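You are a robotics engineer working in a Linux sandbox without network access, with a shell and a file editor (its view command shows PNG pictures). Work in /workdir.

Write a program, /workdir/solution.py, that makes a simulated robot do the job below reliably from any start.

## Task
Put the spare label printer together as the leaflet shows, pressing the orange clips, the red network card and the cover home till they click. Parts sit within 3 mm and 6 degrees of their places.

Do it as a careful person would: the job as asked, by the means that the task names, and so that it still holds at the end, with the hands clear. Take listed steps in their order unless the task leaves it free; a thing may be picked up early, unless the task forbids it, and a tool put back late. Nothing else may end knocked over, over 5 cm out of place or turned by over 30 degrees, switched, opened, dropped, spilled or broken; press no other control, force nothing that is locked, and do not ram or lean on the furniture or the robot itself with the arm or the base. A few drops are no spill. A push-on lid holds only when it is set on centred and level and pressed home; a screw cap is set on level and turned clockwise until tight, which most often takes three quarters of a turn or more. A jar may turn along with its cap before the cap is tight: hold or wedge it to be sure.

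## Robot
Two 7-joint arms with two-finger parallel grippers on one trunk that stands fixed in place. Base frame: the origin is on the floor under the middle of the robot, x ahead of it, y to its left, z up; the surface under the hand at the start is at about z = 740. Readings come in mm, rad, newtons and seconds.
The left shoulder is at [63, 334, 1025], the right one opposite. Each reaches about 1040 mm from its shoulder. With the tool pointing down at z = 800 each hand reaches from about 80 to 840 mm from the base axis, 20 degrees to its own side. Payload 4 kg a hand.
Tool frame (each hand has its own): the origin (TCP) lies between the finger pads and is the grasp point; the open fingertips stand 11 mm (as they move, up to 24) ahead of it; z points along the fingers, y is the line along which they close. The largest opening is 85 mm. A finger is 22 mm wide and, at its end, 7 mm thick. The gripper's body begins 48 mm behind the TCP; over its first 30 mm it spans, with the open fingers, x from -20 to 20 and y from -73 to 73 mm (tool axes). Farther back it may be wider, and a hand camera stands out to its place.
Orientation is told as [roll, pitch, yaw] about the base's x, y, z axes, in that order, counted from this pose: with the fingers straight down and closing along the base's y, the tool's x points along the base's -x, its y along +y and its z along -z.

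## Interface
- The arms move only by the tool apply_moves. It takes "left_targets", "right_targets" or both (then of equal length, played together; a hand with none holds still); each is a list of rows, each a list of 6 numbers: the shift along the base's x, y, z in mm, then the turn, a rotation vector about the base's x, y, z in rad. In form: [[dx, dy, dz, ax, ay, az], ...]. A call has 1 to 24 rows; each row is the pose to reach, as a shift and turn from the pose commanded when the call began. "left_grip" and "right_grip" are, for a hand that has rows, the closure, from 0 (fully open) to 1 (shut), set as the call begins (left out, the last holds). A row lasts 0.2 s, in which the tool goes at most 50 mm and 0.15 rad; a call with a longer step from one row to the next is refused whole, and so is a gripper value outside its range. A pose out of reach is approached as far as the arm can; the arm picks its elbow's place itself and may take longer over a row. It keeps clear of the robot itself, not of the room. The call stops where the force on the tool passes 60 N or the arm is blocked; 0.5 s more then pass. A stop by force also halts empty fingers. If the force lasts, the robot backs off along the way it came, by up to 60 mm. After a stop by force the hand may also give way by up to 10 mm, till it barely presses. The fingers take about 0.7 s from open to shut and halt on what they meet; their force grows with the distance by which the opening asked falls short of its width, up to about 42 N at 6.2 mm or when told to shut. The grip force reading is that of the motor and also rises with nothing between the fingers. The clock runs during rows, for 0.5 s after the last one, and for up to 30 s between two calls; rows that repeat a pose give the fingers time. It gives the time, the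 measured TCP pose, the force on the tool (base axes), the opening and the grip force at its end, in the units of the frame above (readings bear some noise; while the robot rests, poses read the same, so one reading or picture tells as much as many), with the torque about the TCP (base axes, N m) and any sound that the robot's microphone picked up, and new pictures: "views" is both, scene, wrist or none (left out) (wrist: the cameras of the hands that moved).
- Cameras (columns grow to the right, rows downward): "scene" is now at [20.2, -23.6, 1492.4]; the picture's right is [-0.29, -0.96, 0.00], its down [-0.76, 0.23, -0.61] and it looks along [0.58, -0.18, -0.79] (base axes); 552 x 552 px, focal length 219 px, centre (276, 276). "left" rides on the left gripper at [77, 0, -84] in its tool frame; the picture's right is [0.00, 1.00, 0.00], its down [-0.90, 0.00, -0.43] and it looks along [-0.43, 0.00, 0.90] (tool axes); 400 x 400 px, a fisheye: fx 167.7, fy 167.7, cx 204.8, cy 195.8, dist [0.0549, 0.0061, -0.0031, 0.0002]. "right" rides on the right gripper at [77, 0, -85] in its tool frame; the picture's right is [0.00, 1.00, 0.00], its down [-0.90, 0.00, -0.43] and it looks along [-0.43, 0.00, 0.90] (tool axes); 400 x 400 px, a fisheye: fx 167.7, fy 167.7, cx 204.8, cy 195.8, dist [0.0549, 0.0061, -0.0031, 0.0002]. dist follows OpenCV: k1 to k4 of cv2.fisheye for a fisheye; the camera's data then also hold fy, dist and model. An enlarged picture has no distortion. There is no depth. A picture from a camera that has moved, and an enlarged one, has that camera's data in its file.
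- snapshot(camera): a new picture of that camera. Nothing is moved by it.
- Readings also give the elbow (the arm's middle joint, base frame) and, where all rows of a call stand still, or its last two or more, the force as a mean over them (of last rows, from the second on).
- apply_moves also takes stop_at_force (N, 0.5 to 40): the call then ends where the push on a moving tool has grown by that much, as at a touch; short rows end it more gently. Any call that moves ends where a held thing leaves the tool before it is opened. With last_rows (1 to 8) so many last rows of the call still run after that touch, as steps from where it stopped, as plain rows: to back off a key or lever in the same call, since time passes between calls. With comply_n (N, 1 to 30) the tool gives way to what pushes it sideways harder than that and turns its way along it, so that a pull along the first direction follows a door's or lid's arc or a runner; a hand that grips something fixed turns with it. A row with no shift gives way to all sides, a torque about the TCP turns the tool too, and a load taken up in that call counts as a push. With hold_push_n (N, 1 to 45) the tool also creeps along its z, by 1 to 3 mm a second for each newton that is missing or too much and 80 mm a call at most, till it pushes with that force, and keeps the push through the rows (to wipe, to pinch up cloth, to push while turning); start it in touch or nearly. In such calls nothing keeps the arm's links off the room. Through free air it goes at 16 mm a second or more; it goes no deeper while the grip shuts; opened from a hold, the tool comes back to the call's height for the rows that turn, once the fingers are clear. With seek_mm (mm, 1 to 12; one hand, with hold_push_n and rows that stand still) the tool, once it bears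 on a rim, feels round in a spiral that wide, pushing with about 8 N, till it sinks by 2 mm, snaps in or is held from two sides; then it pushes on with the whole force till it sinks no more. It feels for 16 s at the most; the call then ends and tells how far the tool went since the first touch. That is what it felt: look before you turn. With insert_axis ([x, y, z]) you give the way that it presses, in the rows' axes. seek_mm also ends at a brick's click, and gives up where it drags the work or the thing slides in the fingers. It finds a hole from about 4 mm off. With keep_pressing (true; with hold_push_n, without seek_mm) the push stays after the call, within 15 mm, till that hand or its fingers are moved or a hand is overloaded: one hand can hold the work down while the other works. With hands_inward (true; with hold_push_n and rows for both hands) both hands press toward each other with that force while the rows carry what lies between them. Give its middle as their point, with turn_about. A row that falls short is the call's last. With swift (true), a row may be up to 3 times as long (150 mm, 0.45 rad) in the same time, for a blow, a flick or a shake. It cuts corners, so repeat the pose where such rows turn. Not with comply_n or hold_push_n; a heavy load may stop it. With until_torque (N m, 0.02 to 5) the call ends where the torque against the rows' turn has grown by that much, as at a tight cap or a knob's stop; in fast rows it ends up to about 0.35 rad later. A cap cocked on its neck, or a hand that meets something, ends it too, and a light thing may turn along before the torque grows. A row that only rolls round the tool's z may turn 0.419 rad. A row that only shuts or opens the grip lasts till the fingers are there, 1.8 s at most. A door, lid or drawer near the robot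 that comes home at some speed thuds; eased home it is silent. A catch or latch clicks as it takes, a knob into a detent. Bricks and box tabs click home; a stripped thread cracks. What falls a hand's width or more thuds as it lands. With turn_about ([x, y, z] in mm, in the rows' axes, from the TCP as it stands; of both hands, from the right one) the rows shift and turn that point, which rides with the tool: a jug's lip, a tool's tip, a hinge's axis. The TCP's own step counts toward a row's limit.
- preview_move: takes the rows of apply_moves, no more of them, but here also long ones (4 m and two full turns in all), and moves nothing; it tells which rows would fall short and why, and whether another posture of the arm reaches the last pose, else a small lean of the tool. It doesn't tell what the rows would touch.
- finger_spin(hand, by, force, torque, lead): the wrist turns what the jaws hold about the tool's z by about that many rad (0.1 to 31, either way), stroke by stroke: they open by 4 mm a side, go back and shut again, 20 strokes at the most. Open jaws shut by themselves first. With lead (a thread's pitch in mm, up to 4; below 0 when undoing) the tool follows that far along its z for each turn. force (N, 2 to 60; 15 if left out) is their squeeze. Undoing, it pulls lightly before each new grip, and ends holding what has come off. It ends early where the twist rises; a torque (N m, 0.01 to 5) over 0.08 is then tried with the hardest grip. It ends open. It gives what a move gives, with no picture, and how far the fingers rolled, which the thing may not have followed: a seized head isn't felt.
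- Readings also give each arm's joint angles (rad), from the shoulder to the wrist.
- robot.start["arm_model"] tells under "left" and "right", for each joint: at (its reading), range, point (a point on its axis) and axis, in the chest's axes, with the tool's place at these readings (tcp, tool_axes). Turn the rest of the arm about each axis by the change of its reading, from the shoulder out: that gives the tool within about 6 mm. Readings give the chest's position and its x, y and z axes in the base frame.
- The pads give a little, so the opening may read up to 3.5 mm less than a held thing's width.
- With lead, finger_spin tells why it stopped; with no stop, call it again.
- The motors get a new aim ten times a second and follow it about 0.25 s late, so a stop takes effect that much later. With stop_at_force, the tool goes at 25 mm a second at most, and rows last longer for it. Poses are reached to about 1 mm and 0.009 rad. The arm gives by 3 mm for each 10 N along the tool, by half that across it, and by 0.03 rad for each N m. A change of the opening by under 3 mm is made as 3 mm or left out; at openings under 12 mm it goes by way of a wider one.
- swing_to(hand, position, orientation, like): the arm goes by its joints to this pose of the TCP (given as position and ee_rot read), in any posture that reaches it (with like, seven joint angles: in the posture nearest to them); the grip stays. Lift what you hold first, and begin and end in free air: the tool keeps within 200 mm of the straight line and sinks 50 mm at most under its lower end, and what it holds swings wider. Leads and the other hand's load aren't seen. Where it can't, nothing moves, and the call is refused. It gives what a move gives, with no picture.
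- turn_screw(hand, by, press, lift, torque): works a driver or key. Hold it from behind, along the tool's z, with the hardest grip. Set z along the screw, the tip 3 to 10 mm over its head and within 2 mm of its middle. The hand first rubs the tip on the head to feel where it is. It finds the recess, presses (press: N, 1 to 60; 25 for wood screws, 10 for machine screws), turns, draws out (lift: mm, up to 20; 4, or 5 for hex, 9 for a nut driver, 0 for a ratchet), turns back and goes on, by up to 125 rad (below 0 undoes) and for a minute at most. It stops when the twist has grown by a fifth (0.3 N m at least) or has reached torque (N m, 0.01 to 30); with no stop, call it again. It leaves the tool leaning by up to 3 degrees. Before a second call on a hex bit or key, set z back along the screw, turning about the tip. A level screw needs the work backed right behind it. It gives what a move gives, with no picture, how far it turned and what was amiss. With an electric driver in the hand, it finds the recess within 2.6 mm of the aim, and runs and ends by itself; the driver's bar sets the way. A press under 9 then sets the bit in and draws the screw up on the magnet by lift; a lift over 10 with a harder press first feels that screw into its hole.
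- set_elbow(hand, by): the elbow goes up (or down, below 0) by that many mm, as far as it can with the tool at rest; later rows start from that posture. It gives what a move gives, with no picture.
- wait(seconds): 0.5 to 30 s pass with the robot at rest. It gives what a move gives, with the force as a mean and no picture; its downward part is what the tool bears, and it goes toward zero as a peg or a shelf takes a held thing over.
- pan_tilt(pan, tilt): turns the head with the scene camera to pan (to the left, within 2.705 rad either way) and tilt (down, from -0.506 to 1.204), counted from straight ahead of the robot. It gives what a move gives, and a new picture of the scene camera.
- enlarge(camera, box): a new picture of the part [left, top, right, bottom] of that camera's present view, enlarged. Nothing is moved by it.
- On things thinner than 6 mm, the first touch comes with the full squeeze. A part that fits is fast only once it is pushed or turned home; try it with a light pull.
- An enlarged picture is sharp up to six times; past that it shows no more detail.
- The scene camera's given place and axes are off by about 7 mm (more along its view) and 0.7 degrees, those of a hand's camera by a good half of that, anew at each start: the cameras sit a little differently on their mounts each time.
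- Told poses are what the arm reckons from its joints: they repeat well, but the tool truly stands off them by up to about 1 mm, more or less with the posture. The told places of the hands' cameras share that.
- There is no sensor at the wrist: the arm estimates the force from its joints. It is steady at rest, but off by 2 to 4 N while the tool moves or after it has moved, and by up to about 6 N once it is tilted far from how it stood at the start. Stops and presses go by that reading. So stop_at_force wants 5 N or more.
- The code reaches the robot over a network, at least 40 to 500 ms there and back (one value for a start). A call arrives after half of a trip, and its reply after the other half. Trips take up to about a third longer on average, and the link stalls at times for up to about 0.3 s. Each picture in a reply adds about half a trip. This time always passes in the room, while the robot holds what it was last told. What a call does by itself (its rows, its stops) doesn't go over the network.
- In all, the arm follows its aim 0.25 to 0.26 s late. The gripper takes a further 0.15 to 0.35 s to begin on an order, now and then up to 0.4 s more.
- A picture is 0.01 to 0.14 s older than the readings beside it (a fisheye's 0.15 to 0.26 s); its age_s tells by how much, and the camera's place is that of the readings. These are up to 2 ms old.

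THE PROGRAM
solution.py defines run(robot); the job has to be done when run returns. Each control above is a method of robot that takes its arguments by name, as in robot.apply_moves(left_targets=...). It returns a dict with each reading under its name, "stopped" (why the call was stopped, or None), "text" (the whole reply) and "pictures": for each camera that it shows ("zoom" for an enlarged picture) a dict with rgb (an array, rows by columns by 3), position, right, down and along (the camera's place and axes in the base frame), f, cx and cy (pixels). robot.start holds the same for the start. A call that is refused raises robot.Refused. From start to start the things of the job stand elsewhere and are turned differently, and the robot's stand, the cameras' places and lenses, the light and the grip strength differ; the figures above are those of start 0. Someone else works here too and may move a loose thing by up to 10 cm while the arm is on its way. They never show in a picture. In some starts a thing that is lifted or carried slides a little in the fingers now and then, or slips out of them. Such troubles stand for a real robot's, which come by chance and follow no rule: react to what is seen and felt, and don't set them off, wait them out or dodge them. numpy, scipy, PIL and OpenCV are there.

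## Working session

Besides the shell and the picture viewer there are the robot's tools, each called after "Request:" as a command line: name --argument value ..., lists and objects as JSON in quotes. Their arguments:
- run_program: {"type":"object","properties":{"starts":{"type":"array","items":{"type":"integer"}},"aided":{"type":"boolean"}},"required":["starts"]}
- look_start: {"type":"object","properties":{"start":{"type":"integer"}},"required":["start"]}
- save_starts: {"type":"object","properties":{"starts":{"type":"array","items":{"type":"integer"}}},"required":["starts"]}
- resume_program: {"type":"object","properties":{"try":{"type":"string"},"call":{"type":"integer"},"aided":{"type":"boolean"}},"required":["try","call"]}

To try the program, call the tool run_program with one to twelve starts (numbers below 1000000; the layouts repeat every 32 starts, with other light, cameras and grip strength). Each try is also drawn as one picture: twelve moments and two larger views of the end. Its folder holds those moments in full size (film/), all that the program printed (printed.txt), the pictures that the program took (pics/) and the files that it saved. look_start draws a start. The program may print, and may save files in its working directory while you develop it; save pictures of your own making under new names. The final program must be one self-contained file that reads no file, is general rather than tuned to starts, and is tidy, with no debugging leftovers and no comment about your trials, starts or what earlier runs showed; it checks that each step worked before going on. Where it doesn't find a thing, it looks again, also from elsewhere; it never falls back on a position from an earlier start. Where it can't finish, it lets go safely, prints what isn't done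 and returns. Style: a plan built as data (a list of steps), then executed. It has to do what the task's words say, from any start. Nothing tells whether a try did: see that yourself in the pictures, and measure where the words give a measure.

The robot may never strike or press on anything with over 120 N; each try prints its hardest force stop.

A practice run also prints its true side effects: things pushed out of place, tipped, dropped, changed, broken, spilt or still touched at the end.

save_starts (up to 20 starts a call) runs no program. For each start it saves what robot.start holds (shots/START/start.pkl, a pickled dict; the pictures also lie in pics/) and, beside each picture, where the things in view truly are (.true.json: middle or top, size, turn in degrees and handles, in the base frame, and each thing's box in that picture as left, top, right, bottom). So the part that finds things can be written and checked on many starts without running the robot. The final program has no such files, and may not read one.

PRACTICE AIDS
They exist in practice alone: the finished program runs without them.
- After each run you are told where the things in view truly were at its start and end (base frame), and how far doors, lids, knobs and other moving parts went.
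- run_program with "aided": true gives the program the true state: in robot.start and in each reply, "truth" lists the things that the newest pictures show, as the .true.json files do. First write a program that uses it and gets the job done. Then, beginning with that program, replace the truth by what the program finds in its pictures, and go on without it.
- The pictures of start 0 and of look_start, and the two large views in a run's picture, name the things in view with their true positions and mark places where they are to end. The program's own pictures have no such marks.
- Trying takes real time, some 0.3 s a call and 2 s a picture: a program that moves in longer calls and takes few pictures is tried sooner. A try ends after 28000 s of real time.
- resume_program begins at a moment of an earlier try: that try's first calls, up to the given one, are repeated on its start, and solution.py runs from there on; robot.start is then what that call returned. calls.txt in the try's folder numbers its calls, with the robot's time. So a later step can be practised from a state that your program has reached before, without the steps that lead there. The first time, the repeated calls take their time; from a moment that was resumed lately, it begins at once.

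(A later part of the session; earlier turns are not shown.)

```bash
cd /workdir && cat src/a_geom.py src/b_shapes.py
```

```text
import functools
import itertools
from collections import namedtuple

import cv2
import numpy as np
from scipy.spatial.transform import Rotation

# ---------------------------------------------------------------------------
# Geometry: poses are 4 x 4 matrices, lengths are in mm
# ---------------------------------------------------------------------------
UP = np.array([0.0, 0.0, 1.0])
HAND_DOWN = np.diag([-1.0, 1.0, -1.0])


def rot(vector):
    return Rotation.from_rotvec(np.array(vector, float)).as_matrix()


def rotvec(matrix):
    return Rotation.from_matrix(matrix).as_rotvec()


def rot_x(degrees):
    return rot([np.radians(degrees), 0, 0])


def rot_y(degrees):
    return rot([0, np.radians(degrees), 0])


def rot_z(degrees):
    return rot([0, 0, np.radians(degrees)])


def pose(position=(0, 0, 0), rotation=None):
    matrix = np.eye(4)
    matrix[:3, 3] = position
    if rotation is not None:
        matrix[:3, :3] = rotation
    return matrix


def inv(frame):
    return pose(-frame[:3, :3].T @ frame[:3, 3], frame[:3, :3].T)


def carry(frame, points):
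    return np.asarray(points, float) @ frame[:3, :3].T + frame[:3, 3]


def shifted(frame, by):
    return pose(frame[:3, 3] + by, frame[:3, :3])


def unit(vectors):
    return vectors / np.maximum(np.linalg.norm(vectors, axis=-1, keepdims=True), 1e-9)


def gap(a, b):
    """The distance (mm) and the angle (degrees) between two poses."""
    return (np.linalg.norm(a[:3, 3] - b[:3, 3]),
            np.degrees(np.linalg.norm(rotvec(a[:3, :3] @ b[:3, :3].T))))


def heading(vector):
    return np.degrees(np.arctan2(vector[1], vector[0]))


def between(a, b, share):
    turn = rot(share * rotvec(b[:3, :3] @ a[:3, :3].T))
    return pose(a[:3, 3] + share * (b[:3, 3] - a[:3, 3]), turn @ a[:3, :3])


# ---------------------------------------------------------------------------
# Shapes: unions of convex prisms
# ---------------------------------------------------------------------------
class Prism:
    """A convex outline drawn out along one axis; a rounded one has no lengthwise edges."""

    def __init__(self, colour, outline, axis, low, high, rounded=False):
        outline = np.array(outline, float)
        count = len(outline)
        across = [i for i in range(3) if i != axis]
        corners = np.zeros((2, count, 3))
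        corners[:, :, across] = outline
        corners[0, :, axis], corners[1, :, axis] = sorted((low, high))
        along = np.eye(3)[axis]
        sides = unit(np.cross(np.roll(corners[0], -1, 0) - corners[0], along))
        sides *= np.sign(sides[0] @ (corners[0, 0] - corners[0].mean(0)))
        self.colour, self.rounded = colour, rounded
        self.corners = corners.reshape(-1, 3)
        self.normals = np.vstack([sides, -along, along])
        self.offsets = (self.normals @ self.corners.T).max(1)
        self.faces = [corners[[0, 0, 1, 1], [i, (i + 1) % count, (i + 1) % count, i]]
                      for i in range(count)] + [corners[0], corners[1]]
        self.edges = []
        for i in range(count):
            j = (i + 1) % count
            self.edges.append((corners[0, i], corners[0, j], sides[i], -along, False))
            self.edges.append((corners[1, i], corners[1, j], sides[i], along, False))
            self.edges.append((corners[0, j], corners[1, j], sides[i], sides[j], rounded))


def box(colour, x, y, z):
    return Prism(colour, [(x[0], y[0]), (x[1], y[0]), (x[1], y[1]), (x[0], y[1])], 2, *z)


def rod(colour, axis, centre, radius, span, sides=16):
    angles = (np.arange(sides) + 0.5) * 2 * np.pi / sides
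    outline = np.c_[np.cos(angles), np.sin(angles)] * radius * (1 + 3.3 / sides ** 2) + centre
    return Prism(colour, outline, axis, *span, rounded=True)


def half(size, middle=0.0):
    return middle - size / 2, middle + size / 2


class Shape:
    """Prisms, with points sampled along their edges and over their surface."""

    def __init__(self, prisms, edge_step=2.0, skin_step=3.0):
        self.prisms = prisms
        self.corners = np.vstack([p.corners for p in prisms])
        self.low, self.high = self.corners.min(0), self.corners.max(0)
        self.middle = (self.low + self.high) / 2
        self.radius = np.linalg.norm(self.corners - self.middle, axis=1).max()
        rows = []
        for index, prism in enumerate(prisms):
            for a, b, first, second, outline_only in prism.edges:
                length = np.linalg.norm(b - a)
                count = max(1, round(length / edge_step)) if length > 0.7 else 0
                for share in (np.arange(count) + 0.5) / max(count, 1):
                    rows.append(np.r_[a + share * (b - a), (b - a) / length, first, second, outline_only, index])
        rows = np.array(rows)
        rows = rows[self.real_edges(rows[:, :3], rows[:, 6:9], rows[:, 9:12], rows[:, 13].astype(int))]
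        self.edge_points, self.edge_ways = rows[:, :3], rows[:, 3:6]
        self.edge_normals = rows[:, 6:9], rows[:, 9:12]
        self.outline_only, self.edge_prism = rows[:, 12] > 0, rows[:, 13].astype(int)
        skin = [np.c_[points, np.tile(np.r_[normal, index], (len(points), 1))]
                for index, prism in enumerate(prisms)
                for face, normal in zip(prism.faces, prism.normals)
                for points in [face_points(face, normal, prism, skin_step)]]
        skin = np.vstack(skin)
        skin = skin[self.distance(skin[:, :3] + 0.02 * skin[:, 3:6]) > 0]
        self.skin, self.skin_normals = skin[:, :3], skin[:, 3:6]
        self.skin_colours = np.array([prisms[int(i)].colour for i in skin[:, 6]])

    def real_edges(self, points, first, second, owners):
        """Which edge points are neither buried nor on a flush joint between prisms of one colour."""
        colours = np.array([p.colour for p in self.prisms] + [""])
        probes = []
        for way in (first + second, first - second, second - first):
            spots = points + 0.1 * unit(way)
            inside = np.array([(spots @ p.normals.T - p.offsets).max(1) < 0 for p in self.prisms])
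            probes.append(colours[np.where(inside.any(0), inside.argmax(0), -1)])
        out, left, right = (probe != "" for probe in probes)
        flush = ~out & (left != right) & (np.where(left, probes[1], probes[2]) == colours[owners])
        return ~(flush | (out & left & right) | (out & ((first * second).sum(1) > 0.8)))

    def distance(self, points):
        """How far points lie outside (a lower bound; negative inside)."""
        return np.min([(points @ p.normals.T - p.offsets).max(1) for p in self.prisms], axis=0)

    def hides(self, eye, points, slack=0.6):
        """Which of the points the shape hides from the eye."""
        rays = points - eye
        reach = 1 - slack / np.linalg.norm(rays, axis=1)
        hidden = np.zeros(len(points), bool)
        for prism in self.prisms:
            rate = prism.normals @ rays.T
            rate[np.abs(rate) < 1e-9] = 1e-9
            where = (prism.offsets - 0.02 - prism.normals @ eye)[:, None] / rate
            enter = np.where(rate < 0, where, 0).max(0)
            hidden |= enter < np.minimum(np.where(rate > 0, where, 1).min(0), reach)
        return hidden

    def visible_edges(self, eye):
        rays = eye - self.edge_points
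        first, second = ((n * rays).sum(1) > 0 for n in self.edge_normals)
        chosen = np.flatnonzero(np.where(self.outline_only, first != second, first | second))
        return chosen[~self.hides(eye, self.edge_points[chosen])]


def face_points(face, normal, prism, step):
    """A grid of points on one face of a prism."""
    u = unit(face[1] - face[0])
    v = np.cross(normal, u)
    ticks = []
    for way in (u, v):
        low, high = ((face - face[0]) @ way).min(), ((face - face[0]) @ way).max()
        count = max(1, round((high - low) / step)) if high - low > 0.7 else 0
        ticks.append(low + (np.arange(count) + 0.5) * (high - low) / max(count, 1))
    points = face[0] + (ticks[0][:, None, None] * u + ticks[1][None, :, None] * v).reshape(-1, 3)
    return points[(points @ prism.normals.T - prism.offsets).max(1) < 1e-3]


# ---------------------------------------------------------------------------
# The things of the job. Printer axes: x to its right, y to its rear, z up.
# Each part is drawn the way it sits in the printer.
# ---------------------------------------------------------------------------
PRINT = 0.05


def mirrored(span, side):
    return tuple(sorted((side * span[0], side * span[1])))


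def pocket(x, y, top, wall=3.0):
    z, inner = (10, top), (x[0] + wall, x[1] - wall)
    return [box("dark", (x[0], inner[0]), y, z), box("dark", (inner[1], x[1]), y, z),
            box("dark", inner, (y[0], y[0] + wall), z), box("dark", inner, (y[1] - wall, y[1]), z)]


def base_prisms():
    prisms = [box("grey", half(168), half(208), (1.6, 10)),
              box("grey", half(152), (96, 104), (10, 41)),
              box("grey", half(160), (96, 99.7), (41, 48.4)),
              box("grey", half(72), (-104, -97.8), (10, 21.2)),
              rod("green", 2, (65.1, -92.2), 7.3, (40, 42.5), 20),
              rod("yellow", 0, (-37.6, 29.5), 7, (-65.6, -60.5)),
              box("dark", (-76, -65.6), (-42.7, -30.2), (10, 35)),
              *pocket(half(19.2, -62), half(43.2, 50), 27.2),
              *pocket(half(25.3, 62), half(57.3, 50), 33.2)]
    for side in (-1, 1):
        fork = half(13.9, 46 * side)
        prisms += [box("grey", mirrored((76, 84), side), (-79.3, 104), (10, 41)),
                   box("grey", mirrored((76, 80), side), (-75.5, 96), (41, 48.4)),
                   box("grey", mirrored((44.8, 84), side), (-104, -79.3), (10, 40)),
                   box("grey", mirrored((36, 44.8), side), (-104, -97.6), (10, 27.2)),
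                   box("grey", mirrored((36, 44.8), side), (-86.3, -79.3), (10, 27.2)),
                   box("dark", fork, (-65, -57.55), (10, 42.3)),
                   box("dark", fork, (-57.55, -50.7), (10, 26.5)),
                   box("dark", fork, (-50.7, -43.2), (10, 42.3)),
                   rod("dark", 2, (33 * side, -20), 5.8, (10, 38), 12),
                   rod("steel", 2, (33 * side, -20), 2.45, (38, 52), 8),
                   rod("dark", 0, (50 + 22 * side, 23.8), 4.8, half(49.6), 12),
                   *pocket(half(23.2, 36.5 * side), half(67.3, 50), 18.2)]
    return prisms


BASE = Shape(base_prisms(), 3.0, 6.0)
BOARD = Shape([box("wood", half(160), half(250), (0, 8))]
              + [box("wood", half(45), half(4, y), (8, 12)) for y in (-110.5, -91.5)]
              + [box("wood", half(60), half(5, y), (8, 12)) for y in (57, 93)], 5.0, 8.0)
LEAFLET = Shape([Prism("grey", [(0, 0), (100, 265), (193, 0)], 0, -210, 210)], 8.0, 14.0)
ROLLER = Shape([rod("dark", 0, (0, 0), 7.9, half(71.2)), rod("grey", 0, (0, 0), 8.7, (-65.2, -60.1)),
                rod("steel", 0, (0, 0), 2.95, (-60.1, -35.6), 10), rod("steel", 0, (0, 0), 2.95, (35.6, 59.5), 10)],
               1.5, 2.5)
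CLIP = Shape([box("orange", half(19.9), half(28.7), (0, 16.5))], 1.0, 2.5)
HEAD = Shape([box("steel", half(82), (9.4, 25), (0, 5.8)), box("steel", half(60), (-25, 9.4), (0, 5.8)),
              box("green", half(43.8), half(15.8, 5), (5.8, 21.4)),
              box("pine", half(56), (-22, -10.1), (5.8, 5.8 + PRINT))]
             + [rod("bore", 2, (x, 17.05), 3.1, (-PRINT, 5.8 + PRINT), 12) for x in (-33.1, 33.1)], 1.5, 3.0)
BAR = Shape([box("dark", half(87.8), half(9.8), (0, 23)), box("steel", half(87.8), half(9.8), (23, 26.8))], 1.5, 3.0)
ROLL = Shape([rod("paper", 0, (0, 0), 29, half(52), 32), rod("bore", 0, (0, 0), 13.4, half(52 + 2 * PRINT))], 2.0, 4.0)
GUIDE = Shape([box("blue", (-8, 8), half(60), (0, 12)),
               Prism("blue", [(-30, 12), (30, 12), (30, 42), (18, 54), (-18, 54), (-30, 42)], 0, -8, -2)], 1.5, 3.0)
CARD = Shape([box("red", half(12), half(36), (0, 51.7)), box("yellow", half(12 + 2 * PRINT), half(28), (0.8, 8.8))],
             1.2, 2.5)
BATTERY = Shape([box(colour, half(18), half(50), z) for colour, z in
                 (("dark", (0, 39.8)), ("yellow", (39.8, 50)), ("dark", (50, 55.2)))], 1.5, 3.0)
COVER = Shape([box("teal", half(168), half(183), (0, 45)), box("teal", half(53.8), half(15.6), (45, 62))]
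              + [box("pane", half(100.2), half(45, y), (45, 45 + PRINT)) for y in (-50.3, 50.3)], 3.0, 7.0)


def fingertip(opening):
    """How far the fingertips stand ahead of the TCP."""
    return 11 + 0.94 * (np.sqrt(57.15 ** 2 - (opening / 2 - 4.9) ** 2) - 43.04)


def link(a, b, width, depth):
    a, b = np.array(a, float), np.array(b, float)
    along = unit(b - a) * width / 2
    side = along[::-1] * [1, -1]
    return Prism("hand", [a - along + side, b + along + side, b + along - side, a - along - side], 0, *half(depth))


HAND_BODY = [Prism("hand", [(-20, -47), (20, -47), (43, -80), (38, -97), (-38, -97), (-43, -80)], 0, -19, 19),
             rod("hand", 2, (0, 0), 39, (-150, -95), 10), rod("hand", 2, (0, 0), 47, (-340, -150), 10),
             box("hand", (-55, -30), half(34), (-126, -84)), box("hand", (40, 84), half(92), (-180, -126))]
HAND_CAMERA = box("hand", (40, 101), half(28), (-126, -81))


@functools.lru_cache(maxsize=None)
def hand_shape(opening, with_camera=True):
    inner, tip = opening / 2, fingertip(opening)
    prisms = HAND_BODY + [HAND_CAMERA] * with_camera
    for side in (-1, 1):
        flip = np.array([side, 1])
        back = [(inner + 7.5, tip - 6), (inner + 11, tip - 6), (inner + 13.7, tip - 13),
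                (inner + 13.7, tip - 40), (inner + 7.5, tip - 40)]
        knuckle = [(inner + 1, tip - 37.5), (inner + 14, tip - 37.5), (inner + 33, tip - 45),
                   (inner + 33, tip - 56), (inner + 1, tip - 52)]
        prisms += [box("pad", half(22), mirrored((inner, inner + 7.5), side), (tip - 37.5, tip)),
                   Prism("finger", back * flip, 0, *half(15)), Prism("finger", knuckle * flip, 0, *half(28)),
                   link(flip * (inner + 26, tip - 52), flip * (63, -70 - opening / 4), 14, 15),
                   link(flip * (inner + 7.5, tip - 46), flip * (13, -85), 13, 38)]
    return Shape(prisms, 4.0, 7.0)
```

```bash
cd /workdir && cat src/c_view.py src/d_arm.py
```

```text
# ---------------------------------------------------------------------------
# Pictures, and fitting shapes to the edges in them
# ---------------------------------------------------------------------------
class View:
    """A picture with its camera; mount is the camera's true pose seen from its told pose."""

    def __init__(self, picture, mount=None):
        self.rgb = picture["rgb"]
        axes = np.array([picture["right"], picture["down"], picture["along"]], float).T
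        self.told = pose(picture["position"], Rotation.from_matrix(axes).as_matrix())
        self.mount = np.eye(4) if mount is None else mount
        self.focal = picture["f"]
        self.centre = np.array([picture["cx"], picture["cy"]]) - 0.5
        self.bend = picture["dist"] if picture.get("model") == "fisheye" else None
        self.tones = cv2.GaussianBlur(np.log(self.rgb.astype(np.float32) + 20), (0, 0), 0.7)
        self.screens = []

    @property
    def frame(self):
        return self.told @ self.mount

    @property
    def eye(self):
        return self.frame[:3, 3]

    def pixels(self, local):
        if self.bend is None:
            return self.centre + self.focal * local[..., :2] / np.maximum(local[..., 2:], 1.0)
        off = np.linalg.norm(local[..., :2], axis=-1, keepdims=True) + 1e-9
        angle = np.arctan2(off, local[..., 2:])
        bent = angle * (1 + sum(k * angle ** (2 * i + 2) for i, k in enumerate(self.bend)))
        return self.centre + self.focal * bent * local[..., :2] / off

    def project(self, points):
        return self.pixels(carry(inv(self.frame), points))

    def rays(self, pixels):
        flat = (np.asarray(pixels, float) - self.centre) / self.focal
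        if self.bend is not None:
            bent = np.linalg.norm(flat, axis=-1, keepdims=True) + 1e-9
            angle = bent
            for _ in range(6):
                angle = bent / (1 + sum(k * angle ** (2 * i + 2) for i, k in enumerate(self.bend)))
            flat = flat / bent * np.tan(np.minimum(angle, 1.5))
        return unit(np.concatenate([flat, np.ones_like(flat[..., :1])], -1)) @ self.frame[:3, :3].T

    def ground(self, pixels, height):
        rays = self.rays(pixels)
        return self.eye + rays * (height - self.eye[2]) / np.minimum(rays[..., 2:], -1e-3)

    def shows(self, pixels, margin=2):
        return np.all((pixels >= margin) & (pixels <= np.array(self.rgb.shape[1::-1]) - 1 - margin), axis=-1)

    def screened(self, points, screens=()):
        """Which of the points lie behind the view's own screens, or the given (shape, pose) pairs."""
        hidden = np.zeros(len(points), bool)
        for shape, frame in (*self.screens, *screens):
            back = inv(frame)
            hidden |= shape.hides(carry(back, self.eye), carry(back, points))
        return hidden


def sample(image, pixels):
    flat = pixels.reshape(len(pixels), -1, 2).astype(np.float32)
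    values = cv2.remap(image, flat[..., 0], flat[..., 1], cv2.INTER_LINEAR, borderMode=cv2.BORDER_REPLICATE)
    return values.reshape(pixels.shape[:-1] + image.shape[2:])


class Trace:
    """The visible edge points of a shape in one view, and the picture's edges near each."""

    def __init__(self, view, shape, frame, reach, screens=()):
        chosen = shape.visible_edges(carry(inv(frame), view.eye))
        world = carry(frame, shape.edge_points[chosen])
        pixels = view.project(world)
        keep = view.shows(pixels, 4)
        keep[keep] = ~view.screened(world[keep], screens)
        chosen, world, pixels = chosen[keep], world[keep], pixels[keep]
        ways = view.project(world + 0.5 * shape.edge_ways[chosen] @ frame[:3, :3].T) - pixels
        self.view, self.chosen, self.points, self.pixels = view, chosen, shape.edge_points[chosen], pixels
        self.normals = unit(ways)[:, ::-1] * [1, -1]
        self.scale = 1 / np.linalg.norm(
            np.cross(view.rays(pixels + self.normals), world - view.eye), axis=1)
        self.peaks, self.strengths = np.zeros((2, len(chosen), 4))
        if len(chosen):
            self.find_peaks(unit(ways), int(np.clip(reach * np.median(self.scale), 3, 40)) + 2)

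    def find_peaks(self, ways, span):
        steps = np.arange(-span, span + 1.0)
        line = self.pixels[:, None] + steps[None, :, None] * self.normals[:, None]
        profile = sum(sample(self.view.tones, line + k * ways[:, None]) for k in (-2, -1, 0, 1, 2)) / 5
        slope = np.linalg.norm(profile[:, 2:] - profile[:, :-2], axis=2)
        before, here, after = slope[:, :-2], slope[:, 1:-1], slope[:, 2:]
        height = np.where((here > before) & (here >= after) & self.view.shows(line[:, 2:-2]), here, 0)
        place = steps[2:-2] + 0.5 * (before - after) / np.minimum(before - 2 * here + after, -1e-6)
        best = np.argsort(-height, axis=1)[:, :4]
        self.peaks = np.take_along_axis(place, best, 1)
        height = np.take_along_axis(height, best, 1)
        self.strengths = np.clip((height - 0.04) / 0.25, 0, 1)

    def offsets(self, frame, mount=None):
        """How far (pixels) each point has moved along its normal, with the shape at this pose."""
        camera = self.view.frame if mount is None else self.view.told @ mount
        moved = self.view.pixels(carry(inv(camera) @ frame, self.points))
        return ((moved - self.pixels) * self.normals).sum(1)

    def pull(self, offsets, width):
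        """Each point's miss (mm) from its likeliest edge, and the trust in that edge."""
        miss = (self.peaks - offsets[:, None]) / self.scale[:, None]
        spread = np.maximum(width, 0.7 / self.scale)[:, None]
        trust = self.strengths * np.exp(-0.5 * (miss / spread) ** 2)
        best = trust.argmax(1)[:, None]
        return np.take_along_axis(miss, best, 1)[:, 0], np.take_along_axis(trust, best, 1)[:, 0]


def settle(measure, count, prior, widths):
    """Robust least squares over count numbers that start at zero.

    measure(values) gives the offsets of each trace; prior holds the numbers' expected spread.
    Returns the numbers, and the share of the edge points that found their edge.
    """
    values = np.zeros(count)
    support = 0.0
    for width in widths:
        traces = measure(values, width)
        if not sum(len(t.points) for t, _ in traces):
            return values, 0.0
        start = values.copy()
        base = [offsets(start) for _, offsets in traces]
        slopes = [np.stack([(offsets(start + 1e-2 * step) - zero) / (1e-2 * t.scale) for step in np.eye(count)], 1)
                  for (t, offsets), zero in zip(traces, base)]
        for _ in range(6):
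            matrix, vector = np.diag(1 / prior ** 2), -values / prior ** 2
            trusts = []
            for (trace, _), zero, slope in zip(traces, base, slopes):
                miss, trust = trace.pull(zero + trace.scale * (slope @ (values - start)), width)
                weight = trust / max(width, 0.5) ** 2 / 4
                matrix += slope.T @ (weight[:, None] * slope)
                vector += slope.T @ (weight * miss)
                trusts.append(trust)
            values += np.linalg.solve(matrix, vector)
        support = np.concatenate(trusts).mean()
    return values, support


def nudged(frame, pivot, values):
    """The pose shifted by values[:3] (mm) and turned by values[3:] (degrees) about the pivot."""
    return pose(pivot + values[:3], rot(np.radians(values[3:6]))) @ shifted(frame, -pivot)


ON_BENCH = np.array([8, 8, 0.01, 0.01, 0.01, 10])
ANY_WAY = np.array([8, 8, 8, 10, 10, 10.0])


def fit(views, shape, frame, freedom=ON_BENCH, widths=(2.0, 1.0, 0.5, 0.4), screens=()):
    """Refine a shape's pose on the edges in the views; gives the pose and its support (0 to 1)."""
    pivot = carry(frame, shape.middle)

    def measure(values, width):
        traces = [Trace(v, shape, nudged(frame, pivot, values), 2.5 * width, screens) for v in views]
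        return [(t, lambda x, t=t: t.offsets(nudged(frame, pivot, x))) for t in traces]

    values, support = settle(measure, 6, np.asarray(freedom, float), widths)
    return nudged(frame, pivot, values), support


def fit_mount(views, shape, frame, mount, widths):
    """Refine both a shape's pose on the bench and the camera's mount, from views taken all round it."""
    pivot = carry(frame, shape.middle)

    def remounted(values):
        return mount @ pose(values[6:9], rot(np.radians(values[9:])))

    def measure(values, width):
        for view in views:
            view.mount = remounted(values)
        traces = [Trace(v, shape, nudged(frame, pivot, values), 2.5 * width) for v in views]
        return [(t, lambda x, t=t: t.offsets(nudged(frame, pivot, x), remounted(x))) for t in traces]

    values, support = settle(measure, 12, np.r_[ON_BENCH, 4, 4, 4, 0.6, 0.6, 0.6], widths)
    for view in views:
        view.mount = remounted(values)
    return nudged(frame, pivot, values), remounted(values), support


# ---------------------------------------------------------------------------
# One arm with its gripper and camera
# ---------------------------------------------------------------------------
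FULL_OPENING = 85.0
ROW_MM, ROW_RAD = 45.0, 0.14


class Trouble(Exception):
    """A step went wrong; the message says what was seen or felt."""


class Arm:
    def __init__(self, robot, side):
        self.robot, self.side = robot, side
        self.reading = robot.start
        self.sounds = ""
        self.mount = np.eye(4)
        self.wide_picture = robot.start["pictures"][side]
        self.camera_on_tool = inv(self.tool) @ View(self.wide_picture).told
        model = robot.start["arm_model"][side]
        points = np.array(model["point"] + [model["tcp"]]) + robot.start["chest position"]
        self.shoulder = np.r_[points[0, :2], points[1, 2]]
        self.lengths = np.linalg.norm(np.diff(points[[1, 3, 5, 7]], axis=0), axis=1)
        self.limits = np.array(model["range"])
        self.signs, turned = np.zeros(7), np.eye(3)
        for joint, (axis, angle) in enumerate(zip(np.array(model["axis"]), model["at"])):
            self.signs[joint] = np.sign((turned.T @ axis)[1 if joint % 2 else 2])
            turned = rot(axis * angle) @ turned
        self.tool_at_zero = turned.T @ self.tool[:3, :3]

    # -- readings ----------------------------------------------------------
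    @property
    def tool(self):
        turn = Rotation.from_euler("xyz", self.reading[self.side + "_ee_rot"]).as_matrix()
        return pose(self.reading[self.side + "_position"], turn @ HAND_DOWN)

    @property
    def opening(self):
        return self.reading[self.side + "_opening"]

    @property
    def force(self):
        return np.array(self.reading.get(self.side + "_mean force", self.reading[self.side + "_wrist_force"]))

    def call(self, control, **arguments):
        self.reading = getattr(self.robot, control)(**arguments)
        return self.reading["stopped"]

    # -- reach ---------------------------------------------------------------
    def posture(self, tools):
        """Joint angles, elbow up, for an array of tool poses; NaN where the wrist is too far."""
        upper, fore, hand = self.lengths
        wrist = tools[:, :3, 3] - hand * tools[:, :3, 2] - self.shoulder
        span = np.linalg.norm(wrist, axis=1)
        with np.errstate(invalid="ignore"):
            elbow = np.arccos((span ** 2 - upper ** 2 - fore ** 2) / (2 * upper * fore))
        swing = np.arctan2(wrist[:, 1], wrist[:, 0])
        lean = np.arccos(wrist[:, 2] / span) - np.arctan2(fore * np.sin(elbow), upper + fore * np.cos(elbow))
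        forearm = Rotation.from_euler("ZY", np.c_[swing, np.nan_to_num(lean + elbow)]).as_matrix()
        rest = forearm.transpose(0, 2, 1) @ tools[:, :3, :3] @ self.tool_at_zero.T
        return self.signs * np.c_[swing, lean, 0 * swing, elbow, np.arctan2(rest[:, 1, 2], rest[:, 0, 2]),
                                  np.arccos(np.clip(rest[:, 2, 2], -1, 1)), np.arctan2(rest[:, 2, 1], -rest[:, 2, 0])]

    def ease(self, tools):
        """How far (rad) the joints stay inside their comfortable range; negative out of reach."""
        joints = self.posture(np.reshape(tools, (-1, 4, 4)))
        room = np.minimum(joints - self.limits[:, 0], self.limits[:, 1] - joints) - [1, 0.2, 0, 0.15, 1.2, 0.1, 0.25]
        room[:, 5] = np.minimum(room[:, 5], np.abs(joints[:, 5]) - 0.15)
        return np.nan_to_num(room.min(1), nan=-1.0)

    def polar(self, tool):
        """A pose as bearing, radius and height about the shoulder, the hand's lean, and its spin."""
        offset = tool[:3, 3] - self.shoulder
        bearing = heading(offset)
        local = rot_z(-bearing) @ tool[:3, :3]
        axis = np.cross(-UP, local[:, 2])
        lean = unit(axis) * np.arctan2(np.linalg.norm(axis), -local[2, 2])
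        spin = heading(rot(-lean) @ local[:, 0])
        joint = np.degrees(self.posture(tool[None])[0, 6] * self.signs[6])
        if abs(spin + joint) > 180:
            spin -= 360 * np.sign(spin + joint)
        return np.r_[bearing, np.hypot(*offset[:2]), tool[2, 3], lean[:2], spin]

    def from_polar(self, numbers):
        bearing, radius, height, lean_x, lean_y, spin = numbers
        turn = rot_z(bearing) @ rot([lean_x, lean_y, 0]) @ rot_z(spin + 180) @ HAND_DOWN
        return pose(rot_z(bearing) @ [radius, 0, height] + self.shoulder * [1, 1, 0], turn)

    def arc(self, start, end):
        """Poses from start to end round the shoulder, the wrist turning the way that its stops allow."""
        a, b = self.polar(start), self.polar(end)
        length = np.abs(b - a) @ [0.2, 0.02, 0.02, 7, 7, 0.13]
        return [self.from_polar(a + (b - a) * share) for share in np.linspace(0, 1, int(length) + 3)[1:]]

    # -- moves -----------------------------------------------------------------
    def follow(self, path, step=ROW_MM, turn=ROW_RAD, rest=1, **options):
        """Move the tool through the poses; gives the reason if it was stopped."""
        poses = [self.tool]
        for target in path:
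            start = poses[-1]
            distance, angle = gap(start, target)
            count = max(1, int(np.ceil(max(distance / step, np.radians(angle) / turn))))
            poses += [between(start, target, (i + 1) / count) for i in range(count)]
        poses += [poses[-1]] * rest
        for first in range(0, len(poses) - 1, 24):
            origin = poses[first]
            rows = [np.r_[p[:3, 3] - origin[:3, 3], rotvec(p[:3, :3] @ origin[:3, :3].T)].tolist()
                    for p in poses[first + 1:first + 25]]
            stopped = self.call("apply_moves", **{self.side + "_targets": rows}, **options)
            if stopped:
                return stopped
        return None

    def swing(self, tool):
        angles = Rotation.from_matrix(tool[:3, :3] @ HAND_DOWN).as_euler("xyz")
        return self.call("swing_to", hand=self.side, position=tool[:3, 3].tolist(), orientation=angles.tolist(),
                         like=self.posture(tool[None])[0].tolist())

    def set_fingers(self, opening):
        closure = float(np.clip(1 - opening / FULL_OPENING, 0, 1))
        return self.call("apply_moves", **{self.side + "_targets": [[0.0] * 6], self.side + "_grip": closure})

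    # -- camera ----------------------------------------------------------------
    def view_from(self, picture):
        view = View(picture, self.mount)
        view.tool = self.tool
        view.screens = [(hand_shape(round(self.opening), False), self.tool)]
        return view

    def wide(self):
        return self.view_from(self.robot.snapshot(camera=self.side)["pictures"][self.side])

    def enlarge(self, frame_box):
        return self.view_from(self.robot.enlarge(camera=self.side, box=list(map(float, frame_box)))["pictures"]["zoom"])

    def pixels_of(self, points, tool=None):
        """Where points fall in the camera's wide picture, with the tool here or at the given pose."""
        camera = (self.tool if tool is None else tool) @ self.camera_on_tool @ self.mount
        return View(self.wide_picture).pixels(carry(inv(camera), points))

    def close_up(self, points, margin=6):
        """An enlarged picture that holds the points."""
        pixels = self.pixels_of(points)
        low = np.clip(pixels.min(0) - margin, 55, 310)
        high = np.clip(pixels.max(0) + margin, low + 30, 350)
        return self.enlarge([*low, *high])
```

```bash
cd /workdir && cat dev/tools.py dev/log.py dev/e6.py dev/mont.py; cat shots/0/pics/*scene*.true.json | head -c 5000
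```

```text
import json,glob,sys,os,time
from PIL import Image, ImageDraw
_src=''.join(open(f).read() for f in sorted(glob.glob('/workdir/src/*.py')))
exec(compile(_src,'src','exec'))
def loadv(name,mount=None):
    name=name.replace('.png','')
    p=json.load(open(name+'.json')); p['rgb']=np.array(Image.open(name+'.png').convert('RGB'))
    v=View(p,mount); v.name=os.path.basename(name); v.meta=p
    return v
def overlay(v,items,scale=2,gamma=0.7):
    im=(255*(v.rgb/255.)**gamma).astype(np.uint8)
    im=cv2.resize(im,None,fx=scale,fy=scale,interpolation=cv2.INTER_CUBIC)
    cols=[(255,0,255),(255,255,0),(0,255,255),(255,0,0),(0,255,0)]
    for k,(sh,fr) in enumerate(items):
        ch=sh.visible_edges(carry(inv(fr),v.eye)); w=carry(fr,sh.edge_points[ch])
        if not len(w): continue
        w=w[~v.screened(w,[it for j,it in enumerate(items) if j!=k])]
        for p in v.project(w):
            x,y=(p+.5)*scale-.5
            if 0<=x<im.shape[1]-1 and 0<=y<im.shape[0]-1: im[int(round(y)),int(round(x))]=cols[k%5]; 
            if scale>=2 and 0<=x<im.shape[1]-2 and 0<=y<im.shape[0]-2: im[int(y):int(y)+2,int(x):int(x)+2]=cols[k%5]
    cv2.putText(im,getattr(v,'name',''),(3,12),0,0.4,(255,255,0))
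    return im
def ortho(v,frame,axis,level,r1,r2,ppm=6,gamma=0.6,grid=10):
    a=np.arange(r1[0],r1[1],1/ppm); b=np.arange(r2[1],r2[0],-1/ppm)
    A,B=np.meshgrid(a,b); P=np.zeros(A.shape+(3,)); ac=[i for i in range(3) if i!=axis]
    P[...,ac[0]]=A;P[...,ac[1]]=B;P[...,axis]=level
    px=v.project(carry(frame,P)).astype(np.float32)
    im=cv2.remap(v.rgb,px[...,0],px[...,1],cv2.INTER_CUBIC)
    im=(255*(im/255.)**gamma).astype(np.uint8)
    for x in range(int(np.ceil(r1[0]/grid)*grid),int(r1[1]),grid):
        u=int(round((x-r1[0])*ppm)); im[::4,u]=(255,255,0); cv2.putText(im,str(x),(u+1,10),0,0.33,(255,255,0))
    for y in range(int(np.ceil(r2[0]/grid)*grid),int(r2[1]),grid):
        u=min(int(round((r2[1]-y)*ppm)),im.shape[0]-1); im[u,::4]=(255,255,0); cv2.putText(im,str(y),(1,u-2),0,0.33,(255,255,0))
    cv2.putText(im,f"{getattr(v,'name','')} {'xyz'[axis]}={level}",(30,24),0,0.4,(0,255,255))
    return im
def grid(ims,cols,out='/tmp/m.png'):
    h=max(i.shape[0] for i in ims);w=max(i.shape[1] for i in ims);rows=-(-len(ims)//cols)
    M=np.zeros((h*rows,w*cols,3),np.uint8)
    for k,i in enumerate(ims): M[(k//cols)*h:(k//cols)*h+i.shape[0],(k%cols)*w:(k%cols)*w+i.shape[1]]=i
    Image.fromarray(M).save(out)
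def ps(T): return f"{np.round(T[:3,3],2)} rot {np.round(Rotation.from_matrix(T[:3,:3]).as_euler('xyz',degrees=True),2)}"
def tri(V,F,obs):
    A=np.zeros((3,3));b=np.zeros(3);L=[]
    for n,px in obs.items():
        v=V[n];d=v.rays(np.array(px,float));P=np.eye(3)-np.outer(d,d);A+=P;b+=P@v.eye;L.append((P,v.eye))
    X=np.linalg.solve(A,b)
    return np.round(carry(inv(F),X),1),np.round([np.linalg.norm(P@(X-e)) for P,e in L],1)
def refine_params(build,P,free,sets,widths=(1.5,1,0.6,0.4,0.3,0.3),pvs=(0.4,0.08),mount_prior=(4,0.6),fprior=ON_BENCH,pprior=2.0,step=1.5):
    """sets: list of dict(views,F,M). Refines params, frames, mounts and a small per-camera-position error."""
    for width in widths:
        S=Shape(build(P),step,50)
        # barycentric description
        def pts(prisms):
            out=np.zeros((len(S.edge_points),3))
            for i,(pi,ei,sh) in enumerate(bary):
                e=prisms[pi].edges[ei]; out[i]=e[0]+sh*(e[1]-e[0])
            return out
        bary=[]
        for p,w,pi in zip(S.edge_points,S.edge_ways,S.edge_prism):
            E=S.prisms[pi].edges; a=np.array([e[0] for e in E]); b=np.array([e[1] for e in E])
            t=((p-a)*(b-a)).sum(1)/((b-a)**2).sum(1); d=np.linalg.norm(a+np.clip(t,0,1)[:,None]*(b-a)-p,axis=1); k=d.argmin(); bary.append((pi,k,t[k]))
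        p0=pts(S.prisms); dP=[(pts(build({**P,k:P[k]+0.01}))-p0)/0.01 for k in free]
        n=len(free); prior=[pprior]*n; rows=[]; groups={}
        for s in sets:
            s['o']=len(prior); prior+=list(s.get('fprior',fprior))+[mount_prior[0]]*3+[mount_prior[1]]*3
            s.setdefault('err',{})
            for v in s['views']:
                g=tuple(np.round(v.told[:3,3]/3)); 
                g=next((h for h in s['err'] if np.abs(np.subtract(h,g)).max()<=1),g); v.g=g
                s['err'].setdefault(g,np.zeros(6))
                if (id(s),g) not in groups: groups[(id(s),g)]=len(prior); prior+=[pvs[0]]*3+[pvs[1]]*3
        N=len(prior); prior=np.array(prior,float); cur=np.zeros(N)
        pv=lambda x:pose(x[:3],rot(np.radians(x[3:])))
        for s in sets:
            for v in s['views']:
                e=s['err'][v.g]; v.mount=s['M']@pv(e); t=Trace(v,S,s['F'],2.5*width)
                if not len(t.points): continue
                J=np.zeros((len(t.points),N)); T=inv(v.frame)@s['F']
                for k in range(n): J[:,k]=((v.pixels(carry(T,t.points+0.01*dP[k][t.chosen]))-t.pixels)*t.normals).sum(1)/0.01
                piv=carry(s['F'],S.middle); g=groups[(id(s),v.g)]; cur[g:g+6]=e
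                for k in range(6):
                    x=np.eye(6)[k]*0.01
                    J[:,s['o']+k]=t.offsets(nudged(s['F'],piv,x))/0.01
                    J[:,s['o']+6+k]=J[:,g+k]=t.offsets(s['F'],v.mount@pv(x))/0.01
                rows.append((t,J/t.scale[:,None]))
        x=np.zeros(N)
        for it in range(8):
            A=np.diag(1/prior**2); b=-(x+cur)/prior**2; tr=[]
            for t,J in rows:
                m,w=t.pull(t.scale*(J@x),width); tr.append(w); w=w/max(width,.5)**2/4
                A+=J.T@(w[:,None]*J); b+=J.T@(w*m)
            x+=np.linalg.solve(A,b)
        P={**P,**{k:P[k]+x[i] for i,k in enumerate(free)}}
        for s in sets:
            s['F']=nudged(s['F'],carry(s['F'],S.middle),x[s['o']:s['o']+6]); s['M']=s['M']@pv(x[s['o']+6:s['o']+12])
            for g in s['err']: k=groups[(id(s),g)]; s['err'][g]=s['err'][g]+x[k:k+6]
            for v in s['views']: v.mount=s['M']@pv(s['err'][v.g])
        print(width,'support',np.concatenate(tr).mean().round(3))
    sd=np.sqrt(np.diag(np.linalg.inv(A)))
    print(', '.join(f'{k}={P[k]:.2f}'+(f'(+-{sd[i]:.1f})' if sd[i]>0.25 else '') for i,k in enumerate(free)))
    for s in sets: print(ps(s['F']),'|',ps(s['M']),'| err rms',np.round(np.sqrt(np.mean(np.array(list(s['err'].values()))**2,0)),2))
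    return P


import json as _json
from PIL import Image as _Image
def _save(view,name):
    _Image.fromarray(view.rgb).save(name+'.png')
    d=dict(position=view.told[:3,3].tolist(),right=view.told[:3,0].tolist(),down=view.told[:3,1].tolist(),along=view.told[:3,2].tolist(),f=view.focal,cx=view.centre[0]+.5,cy=view.centre[1]+.5,tool=view.tool.tolist(),mount=view.mount.tolist())
    if view.bend is not None: d.update(model='fisheye',dist=list(view.bend))
    _json.dump(d,open(name+'.json','w'))
def run(robot):
    L,R=Arm(robot,'left'),Arm(robot,'right')
    truth={}
    def note(r):
        t=r.get('truth'); t=t['things'] if isinstance(t,dict) else t
        for x in t or []: truth[(x['name'],tuple(x['centre']))]=x
    note(robot.start)
    print(R.signs,L.signs,R.lengths,R.shoulder,np.round(R.tool_at_zero,2))
    print(L.swing(L.from_polar([10,380,1050,0,0,0])),L.reading['t'])
    k=0
    poses=[(b,443,1035,0,0,0) for b in(-40,-13,14,41)]+[(b,586,1010,0,-0.44,0) for b in(41,14,-13,-40)]
    for i,p in enumerate(poses):
        T=R.from_polar(p)
        s=R.swing(T) if i==0 else R.follow(R.arc(R.tool,T))
        print(s,R.reading['t'],np.round(gap(R.tool,T),2),R.reading['right_joint angles'],np.round(R.posture(T[None])[0],2))
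        for j,b in enumerate(((85,75,215,215),(195,75,325,215))): _save(R.enlarge(b),f's{i}{j}')
        if i in(0,3,4):
            for j,b in enumerate(((100,210,170,280),(240,210,310,280))): _save(R.enlarge(b),f'f{i}{j}')
        if i in (1,5): 
            r=robot.snapshot(camera='right'); note(r); _save(R.view_from(r['pictures']['right']),f'w{i}')
    b=next(x for x in truth.values() if x['name']=='spare printer base'); c=np.array(b['centre']); 
    B=pose([c[0],c[1],740],rot_z(b['yaw']))
    for i,spin in enumerate((-135,-45,45,135)):
        p=R.polar(pose([c[0],c[1],900],HAND_DOWN)); p[5]=spin; T=R.from_polar(p); T=T@pose([-20,0,0])
        s=R.follow(R.arc(R.tool,T)); print(s,R.reading['t'],np.round(gap(R.tool,T),2),R.reading['right_joint angles'],np.round(R.posture(T[None])[0],2))
        _save(R.close_up(carry(B,BASE.corners),0),f'b{i}')
    r=robot.snapshot(camera='scene'); note(r)
    _json.dump(list(truth.values()),open('truth.json','w'))
import sys
from PIL import Image, ImageDraw
def mont(files,out,cols=3,rot=0,size=None,label=True):
    ims=[Image.open(f).convert('RGB').rotate(rot) for f in files]
    if size: ims=[i.resize((size,int(size*i.height/i.width)),Image.LANCZOS) for i in ims]
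    w=max(i.width for i in ims);h=max(i.height for i in ims)
    rows=(len(ims)+cols-1)//cols
    M=Image.new('RGB',(w*cols,h*rows))
    for k,i in enumerate(ims):
        if label: ImageDraw.Draw(i).text((3,3),files[k].split('/')[-1],fill=(255,255,0))
        M.paste(i,((k%cols)*w,(k//cols)*h))
    M.save(out)
if __name__=='__main__':
    a=sys.argv
    mont(a[5:],a[1],int(a[2]),int(a[3]),int(a[4]) or None)
{"time_s": 0.0, "things": [{"name": "spare printer base", "centre": [616.0, -301.0, 767.0], "size": [168.0, 208.0, 55.0], "yaw": -89.0, "tilt": 0, "foot_top_z": [740.0, 795.0], "box": [274, 235, 328, 283]}, {"name": "platen roller", "centre": [529.0, -85.0, 757.0], "size": [18.0, 18.0, 125.0], "yaw": -5.0, "tilt": 90, "foot_top_z": [747.0, 768.0], "box": [241, 283, 272, 291]}, {"name": "print head", "centre": [811.0, 19.0, 751.0], "size": [82.0, 50.0, 22.0], "yaw": 132.0, "tilt": 0, "foot_top_z": [740.0, 762.0], "box": [222, 240, 231, 250]}, {"name": "peel bar", "centre": [398.0, -81.0, 754.0], "size": [88.0, 10.0, 28.0], "yaw": 47.0, "tilt": 0, "foot_top_z": [740.0, 768.0], "box": [253, 307, 275, 322]}, {"name": "narrow label roll", "centre": [703.0, -102.0, 777.0], "size": [58.0, 58.0, 52.0], "yaw": -5.0, "tilt": 90, "foot_top_z": [748.0, 806.0], "box": [244, 244, 258, 259]}, {"name": "roll guide", "centre": [661.0, 36.0, 767.0], "size": [16.0, 60.0, 54.0], "yaw": -111.0, "tilt": 0, "foot_top_z": [740.0, 794.0]}, {"name": "roll guide", "centre": [685.0, 171.0, 767.0], "size": [16.0, 60.0, 54.0], "yaw": -169.0, "tilt": 0, "foot_top_z": [740.0, 794.0], "box": [180, 263, 192, 270]}, {"name": "battery pack", "centre": [392.0, -430.0, 768.0], "size": [18.0, 50.0, 56.0], "yaw": 36.0, "tilt": 0, "foot_top_z": [740.0, 796.0], "box": [344, 282, 357, 300]}, {"name": "bearing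 clip", "centre": [391.0, -300.0, 748.0], "size": [20.0, 29.0, 17.0], "yaw": -101.0, "tilt": 0, "foot_top_z": [740.0, 757.0], "box": [316, 298, 323, 306]}, {"name": "bearing clip", "centre": [667.0, -425.0, 748.0], "size": [20.0, 29.0, 17.0], "yaw": -133.0, "tilt": 0, "foot_top_z": [740.0, 757.0], "box": [317, 243, 323, 251]}, {"name": "network card", "centre": [537.0, 105.0, 746.0], "size": [12.0, 36.0, 52.0], "yaw": 92.0, "tilt": 90, "foot_top_z": [740.0, 752.0], "box": [203, 293, 215, 303]}, {"name": "spare printer cover", "centre": [687.0, -580.0, 771.0], "size": [168.0, 183.0, 63.0], "yaw": 175.0, "tilt": 0, "foot_top_z": [740.0, 803.0], "box": [324, 220, 376, 254]}, {"name": "thumb nut", "centre": [515.0, 178.0, 748.0], "size": [27.0, 27.0, 16.0], "yaw": 90.0, "tilt": 0, "foot_top_z": [740.0, 756.0], "box": [187, 302, 195, 310]}, {"name": "thumb nut", "centre": [573.0, 178.0, 748.0], "size": [27.0, 27.0, 16.0], "yaw": 90.0, "tilt": 0, "foot_top_z": [740.0, 756.0], "box": [186, 290, 194, 297]}, {"name": "thumb nut", "centre": [515.0, 238.0, 748.0], "size": [27.0, 27.0, 16.0], "yaw": 90.0, "tilt": 0, "foot_top_z": [740.0, 756.0], "box": [171, 306, 179, 314]}, {"name": "thumb nut", "centre": [573.0, 238.0, 748.0], "size": [27.0, 27.0, 16.0], "yaw": 90.0, "tilt": 0, "foot_top_z": [740.0, 756.0], "box": [170, 294, 179, 301]}]}
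```

```bash
cd /workdir && ls runs/011_start0 && cat runs/011_start0/printed.txt | head -30 && cd runs/011_start0 && python3 ../../dev/mont.py /tmp/m.png 4 0 400 s00.png s01.png s10.png s11.png s20.png s21.png s30.png s31.png s40.png s41.png s50.png s51.png s60.png s61.png s70.png s71.png
```

```text
b0.json
b0.png
b1.json
b1.png
b2.json
b2.png
b3.json
b3.png
calls.txt
f00.json
f00.png
f01.json
f01.png
f30.json
f30.png
f31.json
f31.png
f40.json
f40.png
f41.json
f41.png
film
film.png
pics
printed.txt
s00.json
s00.png
s01.json
s01.png
s10.json
s10.png
s11.json
s11.png
s20.json
s20.png
s21.json
s21.png
s30.json
s30.png
s31.json
s31.png
s40.json
s40.png
s41.json
s41.png
s50.json
s50.png
s51.json
s51.png
s60.json
s60.png
s61.json
s61.png
s70.json
s70.png
s71.json
s71.png
solution.py
truth.json
w1.json
w1.png
w5.json
w5.png
[ 1.  1. -1.  1. -1.  1. -1.] [-1.  1.  1.  1.  1.  1.  1.] [420.8127731  314.3654084  309.50021002] [  60.2 -329.8 1024.8] [[-1. -0.  0.]
 [ 0. -1.  0.]
 [ 0.  0.  1.]]
None 7.7
None 15.7 [0.71 0.23] [-0.712, 0.337, -0.016, 1.484, 0.003, 1.321, 0.0] [-0.7   0.34  0.    1.49  0.    1.32 -0.  ]
None 20.4 [0.92 0.4 ] [-0.36, 0.346, -0.19, 1.48, 0.07, 1.326, -0.068] [-0.23  0.34  0.    1.49  0.    1.32 -0.  ]
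None 24.4 [0.65 0.15] [-0.007, 0.361, -0.36, 1.473, 0.129, 1.332, -0.119] [ 0.24  0.34 -0.    1.49  0.    1.32 -0.  ]
None 27.9 [0.45 0.31] [0.354, 0.384, -0.524, 1.471, 0.192, 1.337, -0.169] [ 0.72  0.34 -0.    1.49  0.    1.32 -0.  ]
None 32.8 [1.   0.22] [0.398, 0.447, -0.466, 1.559, 0.325, 0.757, -0.257] [ 0.72  0.4  -0.    1.57  0.    0.73 -0.  ]
None 37.5 [0.27 0.25] [0.005, 0.429, -0.349, 1.559, 0.248, 0.745, -0.197] [ 0.24  0.4  -0.    1.57  0.    0.73 -0.  ]
None 41.8 [1.11 0.29] [-0.367, 0.412, -0.197, 1.564, 0.127, 0.733, -0.096] [-0.23  0.4   0.    1.57  0.    0.73 -0.  ]
None 45.5 [0.81 0.11] [-0.744, 0.405, -0.063, 1.564, 0.042, 0.733, -0.031] [-0.7   0.4   0.    1.57  0.    0.73 -0.  ]
None 55.2 [0.5  0.21] [0.232, 0.747, 0.304, 1.25, -0.22, 1.18, -2.225] [ 0.08  0.74 -0.    1.25  0.    1.16 -2.38]
None 59.7 [0.84 0.29] [0.016, 0.682, -0.101, 1.365, 0.066, 1.103, -0.859] [ 0.08  0.68 -0.    1.37  0.    1.1  -0.81]
None 64.1 [0.46 0.45] [-0.253, 0.737, -0.506, 1.358, 0.361, 1.138, 0.55] [ 0.03  0.68 -0.    1.37 -0.    1.1   0.81]
None 68.4 [1.17 0.4 ] [-0.365, 0.888, -0.838, 1.229, 0.642, 1.285, 1.953] [ 0.03  0.74 -0.    1.25 -0.    1.16  2.38]
```

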